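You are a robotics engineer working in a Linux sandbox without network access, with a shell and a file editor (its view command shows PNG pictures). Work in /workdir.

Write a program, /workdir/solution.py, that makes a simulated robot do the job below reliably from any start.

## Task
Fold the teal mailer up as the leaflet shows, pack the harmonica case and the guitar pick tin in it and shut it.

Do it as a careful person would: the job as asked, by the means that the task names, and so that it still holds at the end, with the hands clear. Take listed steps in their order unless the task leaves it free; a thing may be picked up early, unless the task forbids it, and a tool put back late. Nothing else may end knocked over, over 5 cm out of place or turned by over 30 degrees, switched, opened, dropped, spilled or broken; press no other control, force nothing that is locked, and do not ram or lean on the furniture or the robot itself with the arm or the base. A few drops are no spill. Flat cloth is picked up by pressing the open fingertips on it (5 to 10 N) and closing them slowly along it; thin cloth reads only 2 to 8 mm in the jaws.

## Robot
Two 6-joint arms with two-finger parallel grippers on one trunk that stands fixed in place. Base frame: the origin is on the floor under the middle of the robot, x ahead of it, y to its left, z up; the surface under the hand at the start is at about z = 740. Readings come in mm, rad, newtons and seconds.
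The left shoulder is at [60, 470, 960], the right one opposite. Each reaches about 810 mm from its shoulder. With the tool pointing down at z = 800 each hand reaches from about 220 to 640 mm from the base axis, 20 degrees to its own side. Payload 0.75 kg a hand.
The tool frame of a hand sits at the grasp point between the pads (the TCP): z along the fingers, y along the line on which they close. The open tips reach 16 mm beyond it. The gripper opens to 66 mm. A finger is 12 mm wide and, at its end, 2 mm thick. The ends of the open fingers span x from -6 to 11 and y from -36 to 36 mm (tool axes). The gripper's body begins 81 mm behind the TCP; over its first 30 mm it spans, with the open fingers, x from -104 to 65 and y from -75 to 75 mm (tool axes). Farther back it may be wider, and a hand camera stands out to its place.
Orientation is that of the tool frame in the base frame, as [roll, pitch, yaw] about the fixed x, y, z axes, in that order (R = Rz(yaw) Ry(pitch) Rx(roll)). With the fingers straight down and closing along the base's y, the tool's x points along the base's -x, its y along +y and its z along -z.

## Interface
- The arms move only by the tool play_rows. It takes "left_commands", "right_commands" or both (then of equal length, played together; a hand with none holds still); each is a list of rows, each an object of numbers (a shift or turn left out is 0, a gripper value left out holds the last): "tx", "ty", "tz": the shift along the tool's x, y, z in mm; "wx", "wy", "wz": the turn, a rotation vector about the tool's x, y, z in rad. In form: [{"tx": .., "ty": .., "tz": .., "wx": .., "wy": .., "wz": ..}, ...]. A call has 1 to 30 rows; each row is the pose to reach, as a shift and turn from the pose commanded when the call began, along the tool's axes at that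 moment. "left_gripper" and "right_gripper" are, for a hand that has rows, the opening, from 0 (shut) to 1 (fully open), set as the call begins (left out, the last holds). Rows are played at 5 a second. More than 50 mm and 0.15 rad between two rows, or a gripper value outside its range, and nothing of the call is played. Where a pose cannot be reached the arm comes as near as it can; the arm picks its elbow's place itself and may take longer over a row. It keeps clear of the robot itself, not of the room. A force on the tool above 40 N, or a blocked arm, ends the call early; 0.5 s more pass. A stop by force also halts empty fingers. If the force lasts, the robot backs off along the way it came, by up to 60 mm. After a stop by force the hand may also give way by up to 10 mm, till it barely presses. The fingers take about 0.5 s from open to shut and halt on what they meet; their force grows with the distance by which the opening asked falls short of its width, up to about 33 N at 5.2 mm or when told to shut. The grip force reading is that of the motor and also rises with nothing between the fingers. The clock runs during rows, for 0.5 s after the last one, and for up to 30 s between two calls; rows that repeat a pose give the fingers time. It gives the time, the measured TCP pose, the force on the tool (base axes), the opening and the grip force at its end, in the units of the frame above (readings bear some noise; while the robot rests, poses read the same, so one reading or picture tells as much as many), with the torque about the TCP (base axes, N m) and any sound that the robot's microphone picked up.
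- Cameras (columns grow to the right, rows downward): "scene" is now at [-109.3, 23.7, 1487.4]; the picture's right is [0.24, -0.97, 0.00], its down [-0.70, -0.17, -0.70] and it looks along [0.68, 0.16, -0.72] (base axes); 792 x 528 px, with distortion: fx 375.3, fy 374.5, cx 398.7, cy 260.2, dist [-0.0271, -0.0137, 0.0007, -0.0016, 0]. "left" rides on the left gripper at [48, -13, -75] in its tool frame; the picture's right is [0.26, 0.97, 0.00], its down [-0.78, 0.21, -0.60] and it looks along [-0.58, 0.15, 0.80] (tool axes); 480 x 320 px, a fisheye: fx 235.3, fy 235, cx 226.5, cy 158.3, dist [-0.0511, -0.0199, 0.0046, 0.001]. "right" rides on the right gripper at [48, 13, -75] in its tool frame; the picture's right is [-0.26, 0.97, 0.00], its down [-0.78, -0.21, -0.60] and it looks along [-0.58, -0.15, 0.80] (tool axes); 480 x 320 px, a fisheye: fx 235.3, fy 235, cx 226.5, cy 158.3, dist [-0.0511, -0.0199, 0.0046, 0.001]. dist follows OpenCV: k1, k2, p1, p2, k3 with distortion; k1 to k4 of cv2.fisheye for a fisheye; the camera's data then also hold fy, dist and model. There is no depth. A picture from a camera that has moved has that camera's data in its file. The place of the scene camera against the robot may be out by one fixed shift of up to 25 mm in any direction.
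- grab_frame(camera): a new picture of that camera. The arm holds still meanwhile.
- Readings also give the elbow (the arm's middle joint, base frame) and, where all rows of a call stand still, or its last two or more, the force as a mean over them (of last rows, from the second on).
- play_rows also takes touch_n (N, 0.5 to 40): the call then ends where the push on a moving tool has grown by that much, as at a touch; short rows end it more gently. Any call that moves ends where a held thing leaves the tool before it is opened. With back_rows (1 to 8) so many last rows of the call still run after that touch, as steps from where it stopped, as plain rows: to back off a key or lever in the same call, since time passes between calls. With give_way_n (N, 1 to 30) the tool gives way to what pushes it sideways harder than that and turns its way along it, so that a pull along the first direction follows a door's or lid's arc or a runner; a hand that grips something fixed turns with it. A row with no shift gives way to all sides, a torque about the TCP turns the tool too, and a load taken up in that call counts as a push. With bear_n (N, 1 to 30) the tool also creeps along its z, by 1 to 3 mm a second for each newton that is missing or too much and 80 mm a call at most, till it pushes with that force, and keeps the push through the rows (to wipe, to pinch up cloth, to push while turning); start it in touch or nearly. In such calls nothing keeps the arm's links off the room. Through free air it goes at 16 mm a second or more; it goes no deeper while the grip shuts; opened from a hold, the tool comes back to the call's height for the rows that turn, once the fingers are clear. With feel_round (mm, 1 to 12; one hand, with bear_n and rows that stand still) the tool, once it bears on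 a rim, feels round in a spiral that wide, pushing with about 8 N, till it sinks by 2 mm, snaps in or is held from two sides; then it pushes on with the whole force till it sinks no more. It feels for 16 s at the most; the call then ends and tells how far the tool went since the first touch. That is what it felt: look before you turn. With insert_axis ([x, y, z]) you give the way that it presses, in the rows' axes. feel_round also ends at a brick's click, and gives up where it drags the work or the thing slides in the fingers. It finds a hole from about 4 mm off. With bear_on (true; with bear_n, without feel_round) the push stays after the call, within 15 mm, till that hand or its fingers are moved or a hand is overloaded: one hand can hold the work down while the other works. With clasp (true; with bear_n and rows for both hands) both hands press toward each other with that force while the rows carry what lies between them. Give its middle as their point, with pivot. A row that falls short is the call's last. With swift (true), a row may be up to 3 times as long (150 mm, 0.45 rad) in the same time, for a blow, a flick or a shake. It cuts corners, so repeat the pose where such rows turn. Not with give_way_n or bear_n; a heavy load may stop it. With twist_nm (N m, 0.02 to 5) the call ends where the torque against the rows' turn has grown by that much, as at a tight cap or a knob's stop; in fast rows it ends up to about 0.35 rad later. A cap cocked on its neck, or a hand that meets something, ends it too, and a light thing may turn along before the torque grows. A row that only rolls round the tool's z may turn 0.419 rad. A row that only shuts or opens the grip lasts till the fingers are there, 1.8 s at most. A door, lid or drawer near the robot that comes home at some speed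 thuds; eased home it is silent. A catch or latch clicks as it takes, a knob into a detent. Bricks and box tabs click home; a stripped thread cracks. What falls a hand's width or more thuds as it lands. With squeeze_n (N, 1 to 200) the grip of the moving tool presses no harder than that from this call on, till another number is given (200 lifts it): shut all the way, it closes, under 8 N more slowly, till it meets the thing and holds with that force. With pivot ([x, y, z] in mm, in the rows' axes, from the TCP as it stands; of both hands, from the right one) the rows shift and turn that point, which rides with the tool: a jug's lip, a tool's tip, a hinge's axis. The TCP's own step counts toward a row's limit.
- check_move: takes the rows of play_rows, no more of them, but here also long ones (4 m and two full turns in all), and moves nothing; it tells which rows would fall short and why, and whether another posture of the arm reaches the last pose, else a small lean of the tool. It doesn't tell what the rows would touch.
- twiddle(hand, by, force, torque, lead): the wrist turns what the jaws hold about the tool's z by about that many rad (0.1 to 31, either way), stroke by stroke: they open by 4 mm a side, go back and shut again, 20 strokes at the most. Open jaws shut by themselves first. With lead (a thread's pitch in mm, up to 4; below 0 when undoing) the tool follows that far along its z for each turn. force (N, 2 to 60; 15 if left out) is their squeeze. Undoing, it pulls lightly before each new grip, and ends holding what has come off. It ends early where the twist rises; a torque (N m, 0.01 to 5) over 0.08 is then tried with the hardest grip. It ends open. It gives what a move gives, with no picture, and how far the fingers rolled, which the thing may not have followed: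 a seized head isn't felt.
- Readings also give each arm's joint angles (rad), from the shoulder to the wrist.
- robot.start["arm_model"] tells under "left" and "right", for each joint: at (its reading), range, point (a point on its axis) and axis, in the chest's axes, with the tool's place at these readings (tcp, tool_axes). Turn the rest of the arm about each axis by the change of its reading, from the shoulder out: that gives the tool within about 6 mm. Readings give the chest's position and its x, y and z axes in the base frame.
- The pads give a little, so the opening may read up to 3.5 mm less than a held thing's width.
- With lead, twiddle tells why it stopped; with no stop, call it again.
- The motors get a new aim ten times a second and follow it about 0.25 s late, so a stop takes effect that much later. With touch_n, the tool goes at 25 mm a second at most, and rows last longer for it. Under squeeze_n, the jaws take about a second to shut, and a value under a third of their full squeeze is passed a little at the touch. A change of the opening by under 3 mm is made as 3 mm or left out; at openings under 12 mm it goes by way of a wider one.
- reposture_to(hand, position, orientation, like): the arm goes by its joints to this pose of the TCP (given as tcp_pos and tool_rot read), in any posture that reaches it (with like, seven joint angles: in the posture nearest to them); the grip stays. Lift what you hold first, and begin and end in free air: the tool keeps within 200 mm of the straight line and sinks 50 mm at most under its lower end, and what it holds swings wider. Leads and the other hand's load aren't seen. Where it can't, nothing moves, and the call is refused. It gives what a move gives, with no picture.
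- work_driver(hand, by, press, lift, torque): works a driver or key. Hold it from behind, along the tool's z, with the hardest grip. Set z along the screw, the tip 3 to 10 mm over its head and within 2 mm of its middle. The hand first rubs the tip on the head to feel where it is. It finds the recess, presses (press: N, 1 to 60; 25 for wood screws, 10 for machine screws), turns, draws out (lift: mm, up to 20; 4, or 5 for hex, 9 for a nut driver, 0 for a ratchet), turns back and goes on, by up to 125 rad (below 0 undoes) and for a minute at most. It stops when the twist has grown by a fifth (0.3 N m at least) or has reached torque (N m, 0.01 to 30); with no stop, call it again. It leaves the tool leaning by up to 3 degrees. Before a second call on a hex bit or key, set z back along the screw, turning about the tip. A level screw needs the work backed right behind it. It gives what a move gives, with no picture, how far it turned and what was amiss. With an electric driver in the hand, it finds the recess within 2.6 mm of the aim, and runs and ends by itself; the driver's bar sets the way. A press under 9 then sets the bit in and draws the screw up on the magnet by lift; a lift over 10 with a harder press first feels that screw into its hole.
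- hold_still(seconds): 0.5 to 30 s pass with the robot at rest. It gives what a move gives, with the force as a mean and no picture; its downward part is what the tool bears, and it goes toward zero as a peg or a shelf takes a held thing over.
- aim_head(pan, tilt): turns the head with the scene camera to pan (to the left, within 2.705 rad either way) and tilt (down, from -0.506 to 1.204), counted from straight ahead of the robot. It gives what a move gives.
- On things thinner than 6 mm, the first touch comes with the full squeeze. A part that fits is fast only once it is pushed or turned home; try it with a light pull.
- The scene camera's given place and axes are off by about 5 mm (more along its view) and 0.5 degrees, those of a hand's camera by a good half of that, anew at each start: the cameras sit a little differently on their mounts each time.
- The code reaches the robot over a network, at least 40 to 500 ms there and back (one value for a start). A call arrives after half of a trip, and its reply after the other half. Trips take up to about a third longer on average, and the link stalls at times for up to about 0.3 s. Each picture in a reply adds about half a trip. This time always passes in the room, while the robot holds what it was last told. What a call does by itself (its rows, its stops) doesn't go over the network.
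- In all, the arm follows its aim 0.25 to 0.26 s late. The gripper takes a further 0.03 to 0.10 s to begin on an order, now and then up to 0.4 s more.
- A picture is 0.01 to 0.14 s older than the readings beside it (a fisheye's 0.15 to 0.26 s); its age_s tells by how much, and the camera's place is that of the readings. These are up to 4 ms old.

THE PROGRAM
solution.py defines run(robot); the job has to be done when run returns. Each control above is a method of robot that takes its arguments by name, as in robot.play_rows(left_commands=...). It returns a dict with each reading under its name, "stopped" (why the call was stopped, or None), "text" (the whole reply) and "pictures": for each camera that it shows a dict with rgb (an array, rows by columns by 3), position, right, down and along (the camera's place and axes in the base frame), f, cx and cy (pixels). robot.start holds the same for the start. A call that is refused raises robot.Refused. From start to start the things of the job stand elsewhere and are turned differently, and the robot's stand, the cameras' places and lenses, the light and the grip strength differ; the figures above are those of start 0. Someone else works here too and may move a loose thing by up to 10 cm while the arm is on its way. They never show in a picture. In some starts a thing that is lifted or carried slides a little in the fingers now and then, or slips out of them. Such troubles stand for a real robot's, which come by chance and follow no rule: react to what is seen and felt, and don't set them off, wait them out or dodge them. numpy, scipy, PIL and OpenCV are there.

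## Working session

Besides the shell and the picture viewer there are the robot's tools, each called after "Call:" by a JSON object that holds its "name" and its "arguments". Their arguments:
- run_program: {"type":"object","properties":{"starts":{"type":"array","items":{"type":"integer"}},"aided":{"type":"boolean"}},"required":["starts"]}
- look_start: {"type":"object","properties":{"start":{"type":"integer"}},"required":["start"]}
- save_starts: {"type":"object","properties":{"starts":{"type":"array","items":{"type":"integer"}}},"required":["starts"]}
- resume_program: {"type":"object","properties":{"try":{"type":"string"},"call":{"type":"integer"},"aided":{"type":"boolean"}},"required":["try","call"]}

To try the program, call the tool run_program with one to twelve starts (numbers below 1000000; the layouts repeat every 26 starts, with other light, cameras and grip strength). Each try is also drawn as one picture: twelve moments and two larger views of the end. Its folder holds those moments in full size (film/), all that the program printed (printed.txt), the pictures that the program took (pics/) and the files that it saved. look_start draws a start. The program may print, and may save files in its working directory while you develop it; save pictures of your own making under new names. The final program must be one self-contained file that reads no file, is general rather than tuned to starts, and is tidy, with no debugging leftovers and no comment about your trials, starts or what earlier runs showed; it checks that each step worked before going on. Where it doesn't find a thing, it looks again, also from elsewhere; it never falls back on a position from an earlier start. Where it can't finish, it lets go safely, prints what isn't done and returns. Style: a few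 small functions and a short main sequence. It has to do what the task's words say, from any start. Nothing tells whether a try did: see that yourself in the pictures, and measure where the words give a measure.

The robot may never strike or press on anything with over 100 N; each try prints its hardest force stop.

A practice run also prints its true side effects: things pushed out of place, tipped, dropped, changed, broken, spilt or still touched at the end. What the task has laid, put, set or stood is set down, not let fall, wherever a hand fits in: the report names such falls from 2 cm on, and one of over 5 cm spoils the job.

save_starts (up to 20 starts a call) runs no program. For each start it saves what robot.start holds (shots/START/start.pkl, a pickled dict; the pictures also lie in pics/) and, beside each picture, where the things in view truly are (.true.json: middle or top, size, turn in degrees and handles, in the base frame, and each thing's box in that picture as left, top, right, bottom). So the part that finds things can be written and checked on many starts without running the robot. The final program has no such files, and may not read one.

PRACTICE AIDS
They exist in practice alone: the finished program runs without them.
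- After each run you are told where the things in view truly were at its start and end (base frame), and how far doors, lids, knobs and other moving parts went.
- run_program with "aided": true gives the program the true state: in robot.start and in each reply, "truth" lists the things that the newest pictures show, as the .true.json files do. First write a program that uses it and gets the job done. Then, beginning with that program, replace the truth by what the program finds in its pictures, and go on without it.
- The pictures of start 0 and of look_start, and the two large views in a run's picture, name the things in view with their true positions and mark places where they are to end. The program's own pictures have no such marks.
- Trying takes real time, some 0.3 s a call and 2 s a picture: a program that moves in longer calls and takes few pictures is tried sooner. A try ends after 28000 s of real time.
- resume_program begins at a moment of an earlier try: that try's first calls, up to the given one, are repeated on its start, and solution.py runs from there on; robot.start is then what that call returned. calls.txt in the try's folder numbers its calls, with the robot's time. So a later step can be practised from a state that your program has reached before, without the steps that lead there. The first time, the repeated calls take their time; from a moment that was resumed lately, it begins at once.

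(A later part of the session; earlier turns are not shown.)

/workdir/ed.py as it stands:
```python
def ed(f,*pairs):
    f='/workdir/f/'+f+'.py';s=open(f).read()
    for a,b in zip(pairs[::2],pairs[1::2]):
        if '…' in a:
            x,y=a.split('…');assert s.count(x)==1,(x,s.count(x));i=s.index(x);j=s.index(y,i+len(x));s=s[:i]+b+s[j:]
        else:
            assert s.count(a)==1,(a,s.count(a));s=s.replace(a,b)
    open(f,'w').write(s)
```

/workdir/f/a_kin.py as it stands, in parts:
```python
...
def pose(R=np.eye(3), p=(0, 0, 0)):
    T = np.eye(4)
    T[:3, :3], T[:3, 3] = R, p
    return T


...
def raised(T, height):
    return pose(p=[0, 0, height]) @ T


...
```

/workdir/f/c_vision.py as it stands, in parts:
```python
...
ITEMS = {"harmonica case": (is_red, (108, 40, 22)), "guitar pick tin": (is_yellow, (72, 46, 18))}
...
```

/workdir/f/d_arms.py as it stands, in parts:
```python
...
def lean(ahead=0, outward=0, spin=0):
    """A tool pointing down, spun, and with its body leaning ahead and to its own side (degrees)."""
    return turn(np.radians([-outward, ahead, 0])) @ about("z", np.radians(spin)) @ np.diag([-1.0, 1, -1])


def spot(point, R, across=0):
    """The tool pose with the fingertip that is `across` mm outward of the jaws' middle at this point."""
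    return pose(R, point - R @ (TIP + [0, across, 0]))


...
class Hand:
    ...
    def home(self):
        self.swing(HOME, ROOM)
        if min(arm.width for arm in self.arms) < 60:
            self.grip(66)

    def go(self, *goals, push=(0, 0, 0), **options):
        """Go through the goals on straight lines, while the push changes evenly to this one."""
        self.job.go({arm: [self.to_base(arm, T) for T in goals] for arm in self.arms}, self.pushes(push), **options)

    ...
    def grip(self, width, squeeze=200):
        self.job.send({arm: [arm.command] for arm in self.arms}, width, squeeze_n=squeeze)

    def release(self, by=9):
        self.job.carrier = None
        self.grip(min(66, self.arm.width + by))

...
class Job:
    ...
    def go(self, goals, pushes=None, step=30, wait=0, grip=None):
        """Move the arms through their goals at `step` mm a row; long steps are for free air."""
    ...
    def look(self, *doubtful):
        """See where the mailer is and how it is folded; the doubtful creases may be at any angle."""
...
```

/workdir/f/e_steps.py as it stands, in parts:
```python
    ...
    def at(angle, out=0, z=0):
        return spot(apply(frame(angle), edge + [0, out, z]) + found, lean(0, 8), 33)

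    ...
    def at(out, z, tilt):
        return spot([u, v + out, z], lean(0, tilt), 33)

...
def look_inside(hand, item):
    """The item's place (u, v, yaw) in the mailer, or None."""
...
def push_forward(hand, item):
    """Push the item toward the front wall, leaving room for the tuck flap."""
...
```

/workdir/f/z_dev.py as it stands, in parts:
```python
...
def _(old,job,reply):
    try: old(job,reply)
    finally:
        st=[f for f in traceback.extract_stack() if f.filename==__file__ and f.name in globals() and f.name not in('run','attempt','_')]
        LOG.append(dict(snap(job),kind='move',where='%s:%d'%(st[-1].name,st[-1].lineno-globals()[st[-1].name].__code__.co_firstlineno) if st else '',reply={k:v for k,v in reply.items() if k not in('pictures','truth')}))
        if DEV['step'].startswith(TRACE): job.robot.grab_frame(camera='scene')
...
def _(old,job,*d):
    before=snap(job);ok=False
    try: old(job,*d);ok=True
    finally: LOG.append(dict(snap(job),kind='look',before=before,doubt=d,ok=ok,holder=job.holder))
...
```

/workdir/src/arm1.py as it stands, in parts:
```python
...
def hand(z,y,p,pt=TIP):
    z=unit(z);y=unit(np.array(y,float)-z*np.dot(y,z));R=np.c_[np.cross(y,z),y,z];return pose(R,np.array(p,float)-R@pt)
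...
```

```bash
cd /workdir && python3 - <<'E'
from ed import ed
ed('z_dev','''def _(old,job,reply):
    try: old(job,reply)''','''def _(old,job,reply,*a):
    try: old(job,reply,*a)''')
E
./build "TRACE=('fold the side','pack the h','pu','tu','pr');MISHAPS=0" && ALL=1 PANELS=1 ONLY="pack,pu,tu" python3 dry2.py 2;  ONLY="fold the side" python3 dry2.py 2
```

```text
[  6.5 -30.6   1.2]
The mailer is packed and shut.
== start 2 433 calls 5134 rows
   l f+/lid: tuck_flap:14(-1) tuck_flap:16(-1)
   l f+/l wing: tuck_wings:20(-1)
   r f+/back: put_in:10(-1) put_in:11(-1) push_forward:7(-1) push_forward:9(-1)
   r f+/r wing: push_forward:7(-1) push_forward:8(-1) push_forward:9(-1) tuck_wings:20(-1)
   r rail/r wing: push_forward:7(-1) push_forward:8(2) push_forward:9(-1)
   r f-/back: push_forward:7(-1) push_forward:9(-1)
   r f+/r inner: push_forward:7(-1) push_forward:8(-1) push_forward:9(-1)
   l f+/flap: drive_flap:10(-1) drive_flap:13(0) tuck_flap:14(-1) tuck_flap:16(-1) tuck_flap:18(-1)
   l f-/flap: drive_flap:10(-1) drive_flap:13(-1) drive_flap:17(-1) tuck_flap:14(-1) tuck_flap:16(-1) tuck_flap:18(-1)
   r rail/lid: put_in:9(4) put_in:10(4)
   r f+/lid: put_in:10(-1) put_in:11(-1) push_forward:7(-1) push_forward:9(-1) tuck_flap:9(-1) tuck_flap:11(-1) tuck_flap:12(-1) tuck_flap:14(-1) tuck_flap:16(-1) tuck_flap:18(-1)
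   r d405/flap: push_forward:7(2) push_forward:9(2)
   r d405/lid: push_forward:7(1) push_forward:8(4) push_forward:9(1)
   r f-/lid: push_forward:7(-1) push_forward:9(-1)
   l f-/l wing: tuck_wings:20(-1) tuck_wings:23(-1)
   r f-/r wing: tuck_wings:20(-1) tuck_wings:23(-1)
[  6.5 -30.6   1.2]
The mailer is packed and shut.
== start 2 433 calls 5134 rows
   l jump: fold_sides:13(-0.34) fold_sides:32(-0.34)
   r jump: fold_sides:13(-0.34) fold_sides:32(-0.34)
   hands rail-rail: fold_sides:16(17) fold_sides:17(24)
```

```bash
cd /workdir && python3 - <<'E'
from ed import ed
ed('e_steps','''def push_forward(hand, item):…def tuck_wings''','''def push_forward(hand, item):
    """Push the item toward the front wall, leaving room for the tuck flap."""
    width, R = ITEMS[item][1][1], lean(-18, 0, -90)
    u, v, _ = look_inside(hand, item)
    behind, ahead = (spot([rear + 10, hand.arm.s * v, 12], R) for rear in (min(33, u + width / 2 + 3), width - 44))
    hand.grip(0)
    hand.go(raised(behind, 80), raised(behind, 25))
    hand.go(behind, ahead, step=5)
    hand.go(pose(p=[8, 0, 12]) @ ahead, raised(ahead, 90), step=20)
    print(look_inside(hand, item))
    hand.home()
    hand.job.look()


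''','(-19, -32, 0)','(-19, -32, -4)','at(93, 7, 4, 32)','at(94, 6, 6, 32)','hands.go(at(89, 11, 4, 10), step=6, wait=4, grip=0)','hands.go(at(89, 11, 5, 10), step=6, wait=4, grip=0)','at(89, 10, 13, 20), at(89, 11, 4, 10)','at(89, 10, 14, 20), at(89, 11, 5, 10)')
ed('d_arms','def release(self, by=9)','def release(self, by=8)')
E
./build "TRACE=('fold the side','pack the h','pu','tu','pr');MISHAPS=0" && ALL=1 PANELS=1 ONLY="pack,pu" python3 dry2.py 2;  ONLY="fold the side" python3 dry2.py 2
```

```text
[  4.7 -30.5   1.2]
The mailer is packed and shut.
== start 2 432 calls 5067 rows
[  4.7 -30.5   1.2]
The mailer is packed and shut.
== start 2 432 calls 5067 rows
   l jump: fold_sides:13(-0.34) fold_sides:32(-0.34)
   r jump: fold_sides:13(-0.34) fold_sides:32(-0.34)
   hands rail-rail: fold_sides:16(26)
```

Call:
{"name": "run_program", "arguments": {"starts": [2,20,9], "aided": true}}

```text
start 2: the program ran to its end; ended at 805 s after 609 calls; force stops 0; side effects: none; picture: runs/046_start2/film.png
truly, at the start (base frame, mm): teal mailer middle [308.0, -106.0, 741.0], turned -132.0 degrees; harmonica case middle [432.0, 252.0, 751.0], turned 154.0 degrees; teal mailer inside top [311.0, -109.0, 743.0], turned -132.0 degrees; guitar pick tin middle [312.0, -372.0, 749.0], turned -19.0 degrees; teal mailer lid middle [434.0, -222.0, 741.0], turned to -0.0 degrees (shut 90.0, open 0.0); teal mailer right lid wing middle [366.0, -296.0, 741.0], turned to 0.0 degrees (shut 90.0, open 0.0); teal mailer tuck flap middle [494.0, -277.0, 741.0], turned to -0.0 degrees (shut 90.0, open 0.0); teal mailer left front ear middle [318.0, 32.0, 741.0], turned to -0.0 degrees (shut 90.0, open 0.0); teal mailer left outer wall middle [389.0, -17.0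, 741.0], turned to -0.0 degrees (shut 90.0, open 0.0); teal mailer left wall top middle [414.0, 10.0, 741.0], turned to 0.0 degrees (shut 90.0, open 0.0); teal mailer back wall middle [372.0, -165.0, 741.0], turned to -0.0 degrees (shut 90.0, open 0.0); teal mailer right back ear middle [297.0, -244.0, 741.0], turned to 0.0 degrees (shut 90.0, open 0.0); teal mailer left inner wall middle [437.0, 36.0, 741.0], turned to 0.0 degrees (shut 90.0, open 0.0); teal mailer left lid wing middle [502.0, -147.0, 741.0], turned to 0.0 degrees (shut 90.0, open 0.0); teal mailer front wall middle [244.0, -48.0, 741.0], turned to 0.0 degrees (shut 90.0, open 0.0); teal mailer left back ear middle [444.0, -83.0, 741.0], turned to 0.0 degrees (shut 90.0, open 0.0)
truly, at the end (base frame, mm): teal mailer middle [415.0, 0.0, 741.0], turned -90.0 degrees; harmonica case middle [443.0, 9.0, 763.0], turned -179.0 degrees; teal mailer inside top [419.0, 0.0, 743.0], turned -90.0 degrees; guitar pick tin middle [402.0, -29.0, 752.0], turned 2.0 degrees; teal mailer left wall top middle [415.0, 85.0, 807.0], turned to 79.7 degrees (shut 90.0, open 0.0); teal mailer left lid wing middle [484.0, 86.0, 861.0], turned to 67.7 degrees (shut 90.0, open 0.0); teal mailer left inner wall middle [415.0, 82.0, 776.0], turned to 99.6 degrees (shut 90.0, open 0.0); teal mailer front wall middle [360.0, 1.0, 774.0], turned to 88.1 degrees (shut 90.0, open 0.0); teal mailer lid middle [501.0, 0.0, 848.0], turned to -39.2 degrees (shut 90.0, open 0.0); teal mailer left outer wall middle [415.0, 89.0, 774.0], turned to 89.7 degrees (shut 90.0, open 0.0); teal mailer left front ear middle [384.0, 86.0, 773.0], turned to 89.5 degrees (shut 90.0, open 0.0); teal mailer back wall middle [468.0, 0.0, 774.0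], turned to 90.8 degrees (shut 90.0, open 0.0); teal mailer right wall top middle [414.0, -85.0, 807.0], turned to 80.6 degrees (shut 90.0, open 0.0); teal mailer tuck flap middle [524.0, -1.0, 916.0], turned to 56.8 degrees (shut 90.0, open 0.0); teal mailer right inner wall middle [414.0, -81.0, 776.0], turned to 98.6 degrees (shut 90.0, open 0.0); teal mailer right lid wing middle [483.0, -88.0, 861.0], turned to 62.8 degrees (shut 90.0, open 0.0)
truly, parts that move: teal mailer lid turns from 90 (shut) to 0 (open) degrees: -0 at the start, -82.9 to 1.8 on the way, -39.2 at the end; teal mailer right lid wing turns from 90 (shut) to 0 (open) degrees: 0 at the start, 0 to 109.6 on the way, 62.8 at the end; teal mailer tuck flap turns from 90 (shut) to 0 (open) degrees: -0 at the start, -0 to 106.3 on the way, 56.8 at the end; teal mailer left front ear turns from 90 (shut) to 0 (open) degrees: -0 at the start, -48.7 to 172 on the way, 89.5 at the end; teal mailer left outer wall turns from 90 (shut) to 0 (open) degrees: -0 at the start, -0 to 90.6 on the way, 89.7 at the end; teal mailer left wall top turns from 90 (shut) to 0 (open) degrees: 0 at the start, 0 to 98.6 on the way, 79.7 at the end; teal mailer back wall turns from 90 (shut) to 0 (open) degrees: -0 at the start, -0 to 161 on the way, 90.8 at the end; teal mailer right back ear turns from 90 (shut) to 0 (open) degrees: 0 at the start, -77.9 to 172 on the way, 89.5 at the end
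[-12.3 -28.4   1.5]

start 20: the program ran to its end; ended at 81 s after 61 calls; force stops 0; side effects: none; picture: runs/046_start20/film.png
truly, at the start (base frame, mm): teal mailer middle [363.0, -15.0, 741.0], turned -87.0 degrees; harmonica case middle [394.0, 390.0, 751.0], turned -150.0 degrees; teal mailer inside top [367.0, -15.0, 743.0], turned -87.0 degrees; guitar pick tin middle [342.0, -290.0, 750.0], turned 175.0 degrees; teal mailer left wall top middle [354.0, 142.0, 741.0], turned to 0.0 degrees (shut 90.0, open 0.0); teal mailer left outer wall middle [356.0, 106.0, 741.0], turned to -0.0 degrees (shut 90.0, open 0.0); teal mailer left inner wall middle [352.0, 177.0, 741.0], turned to 0.0 degrees (shut 90.0, open 0.0); teal mailer right front ear middle [285.0, -128.0, 741.0], turned to -0.0 degrees (shut 90.0, open 0.0); teal mailer left front ear middle [272.0, 89.0, 741.0], turned to -0.0 degrees (shut 90.0, open 0.0); teal mailer front wall middle [277.0, -20.0, 741.0], turned to 0.0 degrees (shut 90.0, open 0.0); teal mailer right outer wall middle [370.0, -136.0, 741.0], turned to -0.0 degrees (shut 90.0, open 0.0); teal mailer left back ear middle [442.0, 99.0, 741.0], turned to 0.0 degrees (shut 90.0, open 0.0); teal mailer right wall top middle [372.0, -171.0, 741.0], turned to 0.0 degrees (shut 90.0, open 0.0); teal mailer right inner wall middle [374.0, -207.0, 741.0], turned to 0.0 degrees (shut 90.0, open 0.0); teal mailer back wall middle [450.0, -10.0, 741.0], turned to -0.0 degrees (shut 90.0, open 0.0); teal mailer right back ear middle [454.0, -119.0, 741.0], turned to 0.0 degrees (shut 90.0, open 0.0)
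truly, at the end (base frame, mm): teal mailer middle [363.0, -15.0, 741.0], turned -87.0 degrees; harmonica case middle [332.0, 424.0, 751.0], turned -151.0 degrees; teal mailer inside top [367.0, -15.0, 743.0], turned -87.0 degrees; guitar pick tin middle [342.0, -291.0, 750.0], turned 174.0 degrees; teal mailer right inner wall middle [374.0, -207.0, 741.0], turned to 0.0 degrees (shut 90.0, open 0.0); teal mailer right wall top middle [372.0, -171.0, 741.0], turned to 0.0 degrees (shut 90.0, open 0.0); teal mailer left inner wall middle [352.0, 177.0, 741.0], turned to 0.0 degrees (shut 90.0, open 0.0); teal mailer left wall top middle [354.0, 142.0, 741.0], turned to 0.0 degrees (shut 90.0, open 0.0); teal mailer right outer wall middle [370.0, -136.0, 741.0], turned to -0.0 degrees (shut 90.0, open 0.0); teal mailer right front ear middle [285.0, -128.0, 741.0], turned to -0.0 degrees (shut 90.0, open 0.0); teal mailer left outer wall middle [356.0, 106.0, 741.0], turned to -0.0 degrees (shut 90.0, open 0.0); teal mailer left front ear middle [272.0, 89.0, 741.0], turned to -0.0 degrees (shut 90.0, open 0.0); teal mailer right back ear middle [454.0, -119.0, 741.0], turned to 0.0 degrees (shut 90.0, open 0.0); teal mailer left back ear middle [442.0, 99.0, 741.0], turned to 0.0 degrees (shut 90.0, open 0.0); teal mailer left lid wing middle [529.0, 96.0, 741.0], turned to 0.0 degrees (shut 90.0, open 0.0); teal mailer right lid wing middle [540.0, -106.0, 741.0], turned to 0.0 degrees (shut 90.0, open 0.0)
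truly, parts that move: teal mailer left wall top turns from 90 (shut) to 0 (open) degrees: 0 at the start, 0 to 0 on the way, 0 at the end; teal mailer left outer wall turns from 90 (shut) to 0 (open) degrees: -0 at the start, -0 to -0 on the way, -0 at the end; teal mailer left inner wall turns from 90 (shut) to 0 (open) degrees: 0 at the start, 0 to 0 on the way, 0 at the end; teal mailer right front ear turns from 90 (shut) to 0 (open) degrees: -0 at the start, -0 to -0 on the way, -0 at the end; teal mailer left front ear turns from 90 (shut) to 0 (open) degrees: -0 at the start, -0 to -0 on the way, -0 at the end; teal mailer front wall turns from 90 (shut) to 0 (open) degrees: 0 at the start, 0 to 0 on the way, 0 at the end; teal mailer right outer wall turns from 90 (shut) to 0 (open) degrees: -0 at the start, -0 to -0 on the way, -0 at the end; teal mailer left back ear turns from 90 (shut) to 0 (open) degrees: 0 at the start, 0 to 0 on the way, 0 at the end

start 9: the program ran to its end; ended at 669 s after 480 calls; force stops 0; side effects: none; picture: runs/046_start9/film.png
truly, at the start (base frame, mm): teal mailer middle [351.0, 6.0, 741.0], turned -119.0 degrees; harmonica case middle [298.0, 367.0, 751.0], turned 36.0 degrees; teal mailer inside top [354.0, 4.0, 743.0], turned -119.0 degrees; guitar pick tin middle [361.0, -298.0, 749.0], turned 15.0 degrees; teal mailer right outer wall middle [292.0, -100.0, 741.0], turned to -0.0 degrees (shut 90.0, open 0.0); teal mailer right back ear middle [373.0, -131.0, 741.0], turned to 0.0 degrees (shut 90.0, open 0.0); teal mailer right wall top middle [275.0, -132.0, 741.0], turned to 0.0 degrees (shut 90.0, open 0.0); teal mailer back wall middle [427.0, -36.0, 741.0], turned to -0.0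 degrees (shut 90.0, open 0.0); teal mailer right inner wall middle [258.0, -163.0, 741.0], turned to 0.0 degrees (shut 90.0, open 0.0); teal mailer right front ear middle [224.0, -49.0, 741.0], turned to -0.0 degrees (shut 90.0, open 0.0); teal mailer right lid wing middle [452.0, -166.0, 741.0], turned to 0.0 degrees (shut 90.0, open 0.0); teal mailer left front ear middle [329.0, 142.0, 741.0], turned to -0.0 degrees (shut 90.0, open 0.0); teal mailer front wall middle [275.0, 47.0, 741.0], turned to 0.0 degrees (shut 90.0, open 0.0); teal mailer left inner wall middle [443.0, 174.0, 741.0], turned to 0.0 degrees (shut 90.0, open 0.0); teal mailer left wall top middle [426.0, 143.0, 741.0], turned to 0.0 degrees (shut 90.0, open 0.0); teal mailer left outer wall middle [409.0, 112.0, 741.0], turned to -0.0 degrees (shut 90.0, open 0.0)
truly, at the end (base frame, mm): teal mailer middle [398.0, -2.0, 741.0], turned -91.0 degrees; harmonica case middle [337.0, 421.0, 751.0], turned 36.0 degrees; teal mailer inside top [402.0, -2.0, 743.0], turned -91.0 degrees; guitar pick tin middle [331.0, -429.0, 751.0], turned 16.0 degrees; teal mailer right wall top middle [395.0, -130.0, 796.0], turned to 51.5 degrees (shut 90.0, open 0.0); teal mailer left wall top middle [401.0, 126.0, 796.0], turned to 51.5 degrees (shut 90.0, open 0.0); teal mailer left inner wall middle [400.0, 94.0, 806.0], turned to 63.5 degrees (shut 90.0, open 0.0); teal mailer right inner wall middle [395.0, -99.0, 806.0], turned to 63.5 degrees (shut 90.0, open 0.0); teal mailer left outer wall middle [400.0, 106.0, 767.0], turned to 51.3 degrees (shut 90.0, open 0.0); teal mailer right outer wall middle [395.0, -111.0, 767.0], turned to 51.2 degrees (shut 90.0, open 0.0); teal mailer left front ear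 middle [369.0, 84.0, 773.0], turned to 89.3 degrees (shut 90.0, open 0.0); teal mailer right front ear middle [365.0, -87.0, 773.0], turned to 89.3 degrees (shut 90.0, open 0.0); teal mailer right back ear middle [429.0, -89.0, 775.0], turned to 87.6 degrees (shut 90.0, open 0.0); teal mailer left back ear middle [433.0, 83.0, 775.0], turned to 87.6 degrees (shut 90.0, open 0.0); teal mailer right lid wing middle [495.0, -106.0, 840.0], turned to 1.2 degrees (shut 90.0, open 0.0); teal mailer left lid wing middle [500.0, 96.0, 840.0], turned to 1.2 degrees (shut 90.0, open 0.0)
truly, parts that move: teal mailer right outer wall turns from 90 (shut) to 0 (open) degrees: -0 at the start, -0 to 90.6 on the way, 51.2 at the end; teal mailer right back ear turns from 90 (shut) to 0 (open) degrees: 0 at the start, -77.4 to 172 on the way, 87.6 at the end; teal mailer right wall top turns from 90 (shut) to 0 (open) degrees: 0 at the start, 0 to 93.8 on the way, 51.5 at the end; teal mailer back wall turns from 90 (shut) to 0 (open) degrees: -0 at the start, -0 to 160.9 on the way, 85.2 at the end; teal mailer right inner wall turns from 90 (shut) to 0 (open) degrees: 0 at the start, 0 to 109.8 on the way, 63.5 at the end; teal mailer right front ear turns from 90 (shut) to 0 (open) degrees: -0 at the start, -51 to 172 on the way, 89.3 at the end; teal mailer right lid wing turns from 90 (shut) to 0 (open) degrees: 0 at the start, 0 to 7.7 on the way, 1.2 at the end; teal mailer left front ear turns from 90 (shut) to 0 (open) degrees: -0 at the start, -51 to 172 on the way, 89.3 at the end
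```

```bash
cd /workdir; cat > tr <<'E'
#!/bin/bash
# ./tr RUN 'step prefix' 'regex on where' : compact trace
./rep "$1" "$2" | awk '/^ +\[/{printf " %s",$0;next}{printf "\n%s",$0}' | sed 's/  */ /g;s/\. /,/g;s/\.\]/]/' | grep -E "==|!!|${3:-.}" | cut -c1-210
E
chmod +x tr
./tr 046 'fold the side' 'fold_sides:(1[6-9]|2[0-8])'; ./tr 046_start20 'move the pick'; ./tr 046_start2 'push' 'push_f';  ./tr 046_start2 'pack the h' 'put_in|pick:1[89]'
```

```text
== 046_start2 t=805
 585 fold_sides:16 l -11,74,9 lag 3,4,-1 F -2,3,4 w32.2 r -10,74,11 lag 2,4,-3 F -2,4,3 w32.4 [4,1,0] ri 58 li 59
 587 fold_sides:17 l -10,85,10 lag 2,-1,1 F 3,-5,-4 w8.8 r -10,85,11 lag 2,-1,0 F 2,-4,-2 w8.8 [5,1,0] rbe 90 rt 74 ri 106 lbe 90 rfe 90 lfe 90 lt 70 li 110
 589 fold_sides:21 [5,2,0] 
 590 fold_sides:22 l -13,85,10 lag 4,-1,2 F 4,-7,5 w9.2 r -11,85,11 lag 3,-1,0 F 5,-6,6 w9.2 [3,2,0] 
 594 fold_sides:23 [3,2,0] 
 595 fold_sides:24 l -13,85,10 lag 5,-1,1 F -0,-0,-3 w9.2 r -12,85,11 lag 4,-1,1 F -0,-1,-1 w9.2 [2,2,0] 
 597 fold_sides:16 l -15,74,6 lag 7,4,2 F -3,4,2 w32.2 r -13,75,9 lag 5,3,-1 F -2,4,1 w32.1 [ 0,1,-1] rt 77 ri 102 lt 75 li 104
 599 fold_sides:17 l -11,84,10 lag 3,0,1 F 2,-4,-1 w9.2 r -10,86,10 lag 2,-2,2 F 3,-5,-0 w9.2 [ 2,0,-1] 
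 600 fold_sides:21 [ 2,0,-1] 
 602 fold_sides:22 l -13,83,10 lag 5,1,2 F 4,-5,5 w9.2 r -13,87,9 lag 5,-3,2 F 3,-4,6 w9.2 [ 0,-1,-1] 
 605 fold_sides:23 [-1,-1,-1] 
 606 fold_sides:24 l -14,83,10 lag 6,1,2 F 0,-4,1 w9.1 r -13,87,10 lag 5,-3,2 F -0,-2,-1 w9.2 [-1,-1,-1] lt 78
 608 fold_sides:16 l -15,74,7 lag 7,4,0 F -4,4,1 w32.2 r -12,74,8 lag 4,4,-1 F -3,4,2 w32.3 [-2,1,0] rt 80 ri 100 li 101
 610 fold_sides:17 l -11,84,11 lag 3,0,1 F 3,-3,0 w9.1 r -12,86,9 lag 4,-2,2 F 4,-6,0 w9.1 heard: click, click [1,0,0] 
 611 fold_sides:21 [1,0,0] 
 613 fold_sides:22 l -11,84,11 lag 3,0,1 F 3,-5,4 w9.1 r -12,86,9 lag 4,-2,2 F 3,-5,5 w9.2 [0,0,0] 
 616 fold_sides:23 [0,0,0] 
 618 fold_sides:24 l -12,84,11 lag 4,0,1 F 1,-2,-0 w9.1 r -13,86,10 lag 5,-2,1 F -0,-1,-0 w9.1 [-1,0,0] 
 !! 805 MISHAP pack the harmonica case: Mishap("the harmonica case isn't seen in the mailer")
== 046_start20 t=81
 !! 81 MISHAP move the pick tin aside: Mishap('stopped in row 5 (right hand): the held thing left the tool; the commanded pose is now the measured one')
== 046_start9 t=668
 620 fold_sides:16 l -11,74,9 lag 3,4,-2 F -3,4,3 w32.2 r -11,75,8 lag 2,3,-0 F -3,4,2 w30.9 [ 2,-3,-1] ri 66 li 65
 622 fold_sides:17 l -11,85,11 lag 2,-1,1 F 3,-6,-4 w8.6 r -10,86,9 lag 2,-2,2 F 2,-4,-3 w8.6 [ 2,-4,-1] ri 110 rt 70 li 109 lt 71
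 624 fold_sides:21 [ 2,-4,-1] 
 625 fold_sides:22 l -15,85,9 lag 7,-1,3 F 3,-6,1 w9.1 r -13,85,8 lag 5,-1,4 F 1,-5,4 w9.1 [-1,-4,0] 
 629 fold_sides:23 [-1,-4,0] 
 630 fold_sides:24 l -13,85,11 lag 5,-1,1 F 5,-6,-3 w9.1 r -12,85,8 lag 4,-1,3 F 2,-4,-2 w9.1 [-0,-4,-1] 
 633 fold_sides:16 l -12,74,7 lag 4,4,1 F -4,4,2 w32.0 r -12,75,6 lag 4,4,2 F -3,4,2 w32.0 [-0,-4,0] 
 635 fold_sides:17 l -9,85,12 lag 1,-1,-0 F 2,-2,0 w9.6 r -9,85,10 lag 1,-1,1 F 4,-3,0 w10.4 [-0,-4,0] 
 636 fold_sides:21 r -9,85,10 lag 1,-1,1 F 4,-5,2 w9.1 [-0,-4,0] 
 637 fold_sides:22 l -11,85,12 lag 3,-1,-0 F 7,-8,4 w8.8 r -11,85,10 lag 3,-1,1 F 5,-7,5 w9.1 [-2,-3,0] 
 641 fold_sides:23 [-2,-3,0] 
 643 fold_sides:24 l -13,86,12 lag 5,-2,-0 F -1,0,0 w8.8 r -12,84,10 lag 4,-0,2 F -0,-3,-0 w9.1 [-3,-3,0] 
 645 fold_sides:16 l -12,75,7 lag 4,3,1 F -3,4,1 w32.0 r -13,74,7 lag 4,4,1 F -3,4,2 w32.0 [-4,-3,0] 
 647 fold_sides:17 l -10,85,11 lag 2,-1,0 F 2,-3,-0 w9.4 r -10,85,10 lag 2,-1,1 F 2,-5,0 w9.4 [-3,-3,0] 
 648 fold_sides:21 [-3,-3,0] 
 650 fold_sides:22 l -11,85,11 lag 3,-1,1 F 4,-5,3 w8.8 r -10,85,10 lag 2,-1,2 F 4,-7,4 w8.8 [-4,-3,0] 
 653 fold_sides:23 [-4,-3,0] 
 655 fold_sides:24 l -12,85,11 lag 4,-1,1 F 1,-3,1 w8.8 r -11,85,10 lag 3,-1,2 F 3,-6,0 w8.8 [-4,-3,0] 
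 !! 668 MISHAP fold the side walls: Mishap('the left inner stands at 62 degrees')
== 046_start20 t=81
 71 pick:4 
 74 pick:6 r -35,274,76 lag 1,-0,1 F -3,2,1 w66.0 [ 1,2,-0] 
 75 pick:16 r -35,271,29 lag -1,1,-0 F 2,-1,0 w66.0
 76 pick:17 r -37,272,6 lag 1,0,1 F 1,-0,2 w66.0
 78 pick:18 r -37,273,6 lag 0,-1,1 F -1,0,4 w45.2
 81 park:8 l -20,244,138 lag 0,0,0 F -1,0,-1 w66.0 r -41,302,22 lag 0,-0,0 F -1,0,-0 w5.8
 !! 81 MISHAP move the pick tin aside: Mishap('stopped in row 5 (right hand): the held thing left the tool; the commanded pose is now the measured one')
== 046_start2 t=805
 762 push_forward:5 r -10,35,105 lag 0,-0,-0 F -4,6,0 w0.0 [-0,2,0] 
 764 push_forward:6 r 38,30,37 lag -1,-1,0 F 1,1,2 w0.0 [-0,2,0] 
 766 push_forward:7 r 16,28,16 lag -4,1,-4 F 4,-5,-2 w0.0 [-0,2,0] 
 768 push_forward:8 r 11,30,103 lag 1,-1,-1 F 1,-1,-2 w0.0 [-0,2,0] 
 774 push_forward:10 r -83,223,140 lag -1,0,-0 F 3,-1,-2 w65.8 [-0,2,0] 
 !! 805 MISHAP pack the harmonica case: Mishap("the harmonica case isn't seen in the mailer")
== 046_start2 t=805
 789 pick:18 l -84,427,10 lag 0,0,1 F 0,0,4 w39.4 [1,2,0] 
 793 put_in:5 l -8,234,45 lag 0,1,-1 F -2,2,0 w39.4 [1,2,0] 
 798 put_in:7 l 16,15,47 lag 1,-0,0 F -3,5,-0 w39.4 [2,2,0] 
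 800 put_in:9 l 26,6,38 lag -3,8,-16 F -7,7,15 w39.6 [2,2,0] 
 801 put_in:10 l 25,8,29 lag -2,6,-7 F -1,-1,5 w47.5 [3,2,0] 
 802 put_in:11 l -11,12,106 lag 0,2,-0 F 3,-5,-3 w47.6 [3,2,0] 
 !! 805 MISHAP pack the harmonica case: Mishap("the harmonica case isn't seen in the mailer")
```

```bash
cd /workdir && wc -l f/*.py && cat f/a_kin.py f/b_model.py
```

```text
  127 f/a_kin.py
  108 f/b_model.py
  203 f/c_vision.py
  296 f/d_arms.py
  590 f/e_steps.py
   40 f/g_main.py
   70 f/z_dev.py
 1434 total
"""Fold the teal mailer, pack the harmonica case and the pick tin, and shut it."""
import re

import cv2
import numpy as np
from scipy.spatial.transform import Rotation

# ---------------------------------------------------------------- geometry (mm)

SIDE = {"left": 1, "right": -1}
OTHER = {"left": "right", "right": "left"}
TABLE = 740.0


def turn(vector):
    return cv2.Rodrigues(np.asarray(vector, float))[0]


def about(axis, angle):
    return turn(angle * np.eye(3)["xyz".index(axis)])


def pose(R=np.eye(3), p=(0, 0, 0)):
    T = np.eye(4)
    T[:3, :3], T[:3, 3] = R, p
    return T


def on_table(x, y, yaw):
    return pose(about("z", yaw), [x, y, TABLE])


def inv(T):
    return pose(T[:3, :3].T, -T[:3, :3].T @ T[:3, 3])


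def apply(T, points):
    return np.asarray(points, float) @ T[:3, :3].T + T[:3, 3]


def raised(T, height):
    return pose(p=[0, 0, height]) @ T


def unit(v):
    return v / (np.linalg.norm(v, axis=-1, keepdims=True) + 1e-9)


def twist(A, B):
    """The shift and rotation vector from A to B, along A's axes."""
    D = inv(A) @ B
    return np.r_[D[:3, 3], Rotation.from_matrix(D[:3, :3]).as_rotvec()]


def moved(T, by):
    return T @ pose(turn(by[3:]), by[:3])


def subdivided(starts, goals, limits):
    """Paths of equal length from the starts through the goals, in steps within the limits (mm, rad)."""
    paths = {key: [start] for key, start in zip(goals, starts)}
    for stage in zip(*goals.values()):
        legs = np.array([twist(path[-1], goal) for path, goal in zip(paths.values(), stage)])
        count = 1 + int((np.linalg.norm(legs.reshape(-1, 2, 3), axis=2) / limits).max())
        for path, leg in zip(paths.values(), legs):
            path += [moved(path[-1], leg * (k + 1) / count) for k in range(count)]
    return {key: path[1:] for key, path in paths.items()}


def sind(degrees):
    return np.sin(np.radians(degrees))


def cosd(degrees):
    return np.cos(np.radians(degrees))


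def steps(start, end, size=5):
    return np.linspace(start, end, int(abs(end - start) / size) + 2)[1:]


# ---------------------------------------------------------------- arm kinematics

SHOULDER = np.array([60.0, 470.0, 960.0])
UPPER_ARM, UPPER_BEND, FOREARM, HAND = 305.94, 0.1974, 300.0, 199.7
JOINT_RANGE = np.array([[-3.05, -1.81, 0.04, -3.05, -1.83, -3.05], [3.05, 1.22, 3.10, 3.05, 2.19, 3.05]])
TOOL_ON_WRIST = about("y", np.pi / 2)
EASY_WRIST = np.array([0, 0, 0, 0, 0.6, 0])
TIP = np.array([3.0, 0, 16])


def forward(s, q):
    """Tool pose, and the places of shoulder, elbow and wrist, for the arm on side s."""
    shoulder = SHOULDER * [1, s, 1]
    R = about("z", -s * q[0])
    elbow = shoulder + UPPER_ARM * R @ [np.sin(q[1] + UPPER_BEND), 0, np.cos(q[1] + UPPER_BEND)]
    R = R @ about("y", q[1] + q[2] - np.pi / 2)
    wrist = elbow + FOREARM * R[:, 0]
    R = R @ about("x", -s * q[3]) @ about("y", q[4]) @ about("x", -s * q[5])
    return pose(R @ TOOL_ON_WRIST, wrist + HAND * R[:, 0]), shoulder, elbow, wrist


def inverse(s, T, near):
    """The joint angles closest to `near` that put the tool at T, or None."""
    d = T[:3, 3] - HAND * T[:3, 2] - SHOULDER * [1, s, 1]
    reach = np.linalg.norm(d)
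    if not 120 < reach < UPPER_ARM + FOREARM - 1:
        return None
    azimuth = np.arctan2(d[1], d[0])
    lean = np.arccos(d[2] / reach) - np.arccos((UPPER_ARM**2 + reach**2 - FOREARM**2) / (2 * UPPER_ARM * reach))
    bend = np.arccos((reach**2 - UPPER_ARM**2 - FOREARM**2) / (2 * UPPER_ARM * FOREARM))
    M = (about("z", azimuth) @ about("y", lean + bend - np.pi / 2)).T @ T[:3, :3] @ TOOL_ON_WRIST.T
    postures = [np.array([-s * azimuth, lean - UPPER_BEND, bend + UPPER_BEND,
                          -s * np.arctan2(flip * M[1, 0], -flip * M[2, 0]), flip * np.arccos(np.clip(M[0, 0], -1, 1)),
                          -s * np.arctan2(flip * M[0, 1], flip * M[0, 2])]) for flip in (1, -1)]
    q = min(postures, key=lambda q: np.abs(q - near).sum())
    return q if (JOINT_RANGE[0] < q).all() and (q < JOINT_RANGE[1]).all() else None


def jacobian(s, q, point):
    """How a point of the tool moves with each joint."""
    T, shoulder, elbow, wrist = forward(s, q)
    across, fore = about("z", -s * q[0])[:, 1], unit(wrist - elbow)
    axes = [[0, 0, -s], across, across, -s * fore, turn(-s * q[3] * fore) @ across, -s * T[:3, 2]]
    return np.cross(axes, apply(T, point) - np.array([shoulder, shoulder, elbow, wrist, wrist, wrist])).T


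# ---------------------------------------------------------------- the mailer
# Its frame lies under the middle of the base: u toward the lid, v to the left, z up.
# Crease angles are in degrees, 0 on the flat blank, positive toward the inside.

MID = 1.5  # half the card's thickness


def blank_panels():
    """For each panel: the panel it hangs on, its direction from the crease, the crease's distance, its outline."""
    def whole(half):
        return half + [(u, -v) for u, v in half[::-1]]

    panels = {"base": (None, (0, 0), 0, whole([(-54, 88.3), (54, 88.3)])),
              "front": ("base", (-1, 0), 54, whole([(-107, 4), (-118, 11), (-118, 85), (-54, 85)])),
              "back": ("base", (1, 0), 54, whole([(54, 85), (119, 85)])),
              "lid": ("back", (1, 0), 119, whole([(119, 77), (223.4, 77)])),
              "flap": ("lid", (1, 0), 223.4, whole([(223.4, 72.1), (264, 72.1), (276.5, 66.5), (282, 55)]))}
    ear = [(57.5, 85), (57.5, 134), (101.3, 134), (115.2, 110), (116.4, 85)]
    for hand, s in SIDE.items():
        for name, parent, crease, outline in (
                ("outer", "base", 88.3, [(-55.2, 88.3), (-55.2, 153.3), (55.2, 153.3), (55.2, 88.3)]),
                ("top", hand + " outer", 153.3, [(-51, 153.3), (-50.7, 160), (50.7, 160), (51, 153.3)]),
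                ("inner", hand + " top", 160, [(-50.7, 160), (-48, 223.2), (48, 223.2), (50.7, 160)]),
                ("back ear", "back", 85, ear),
                ("front ear", "front", 85, [(-u, v) for u, v in ear[::-1]]),
                ("wing", "lid", 77, [(122, 77), (123.3, 86.7), (140, 112.7), (166, 132.4), (198.7, 132.4), (217.5, 77)])):
            panels[f"{hand} {name}"] = (parent, (0, s), crease, [(u, s * v) for u, v in outline[::s]])
    return panels


PANELS = blank_panels()
NAMES = list(PANELS)
LOCKED = {"outer": 90, "top": 90, "inner": 90, "front ear": 90, "back ear": 90}
SPRUNG = {"outer": 50, "top": 48, "inner": 62}


def with_side(angles, side, state):
    return {**angles, **{f"{side} {panel}": angle for panel, angle in state.items()}}


def is_locked(angles, name):
    """Whether this crease belongs to a side wall whose tabs are home."""
    side, _, panel = name.partition(" ")
    return panel in LOCKED and angles[side + " inner"] + angles[side + " top"] > 170


def folded(angles):
    """For each panel, the move from its place in the flat blank to its place at these crease angles."""
    frames = {"base": np.eye(4)}
    for name in NAMES[1:]:
        parent, (du, dv), crease, _ = PANELS[name]
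        R = turn(np.radians(angles.get(name, 0)) * np.array([dv, -du, 0]))
        pivot = np.array([du * crease, dv * crease, MID])
        frames[name] = frames[parent] @ pose(R, pivot - R @ pivot)
    return frames


class Outline:
    """Sample points along the panels' borders, and which of them show as edges of the teal."""

    def __init__(self):
        self.map = np.full((600, 600), 255, np.uint8)
        rows = []
        for index, name in enumerate(NAMES):
            corners = np.array(PANELS[name][3], float)
            cv2.fillPoly(self.map, [np.round(corners + 300).astype(np.int32)], index)
            for a, b in zip(corners, np.roll(corners, -1, 0)):
                count, (du, dv) = max(1, int(np.linalg.norm(b - a) / 6)), unit(b - a)
                rows += [[*(a + (b - a) * (k + 0.5) / count), MID, -dv, du, 0, index] for k in range(count)]
        rows = np.array(rows)
        self.points, self.outward, self.panel = rows[:, :3], rows[:, 3:6], rows[:, 6].astype(int)
        self.cut = self.panel_at(self.points + 2.5 * self.outward) == 255

    def panel_at(self, points):
        cells = np.clip(points[..., :2] + 300.5, 0, 599).astype(int)
        return self.map[cells[..., 1], cells[..., 0]]

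    def place(self, frames, which, points):
        """Where these samples are once their panels are folded."""
        T = np.array(list(frames.values()))[self.panel[which]]
        return np.einsum("nij,nj->ni", T[:, :3, :3], points) + T[:, :3, 3]

    def depth(self, frames, eye, rays):
        """How far each ray goes until it meets card."""
        nearest = np.full(len(rays), np.inf)
        for index, T in enumerate(frames.values()):
            start, along = apply(inv(T), eye), rays @ T[:3, :3]
            t = (MID - start[2]) / (along[:, 2] + 1e-9)
            hit = (t > 0) & (self.panel_at(start + t[:, None] * along) == index)
            nearest[hit] = np.minimum(nearest[hit], t[hit])
        return nearest

    def seen_from(self, frames, eye):
        """The samples where teal ends against the room or a brown cut edge: index, point, outward way."""
        sight = self.points - np.array([apply(inv(T), eye) for T in frames.values()])[self.panel]
        away = unit(np.cross(np.cross(self.outward, [0, 0, 1]), sight))
        away *= np.sign((away * self.outward).sum(1))[:, None]
        points = self.points + MID * np.where(self.cut[:, None], -np.sign(sight) * [0, 0, 1], away)
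        rays, past = (self.place(frames, slice(None), points + gap * away) - eye for gap in (0, 6))
        shown = self.depth(frames, eye, unit(rays)) > np.linalg.norm(rays, axis=1) - 4
        against_room = np.isinf(self.depth(frames, eye, unit(past))) & (np.abs(unit(sight)[:, 2]) > 0.1)
        brown = self.cut & ((unit(sight) * self.outward).sum(1) < -0.3)
        which = np.flatnonzero(shown & (against_room | brown))
        return which, points[which], away[which]


OUTLINE = Outline()
```

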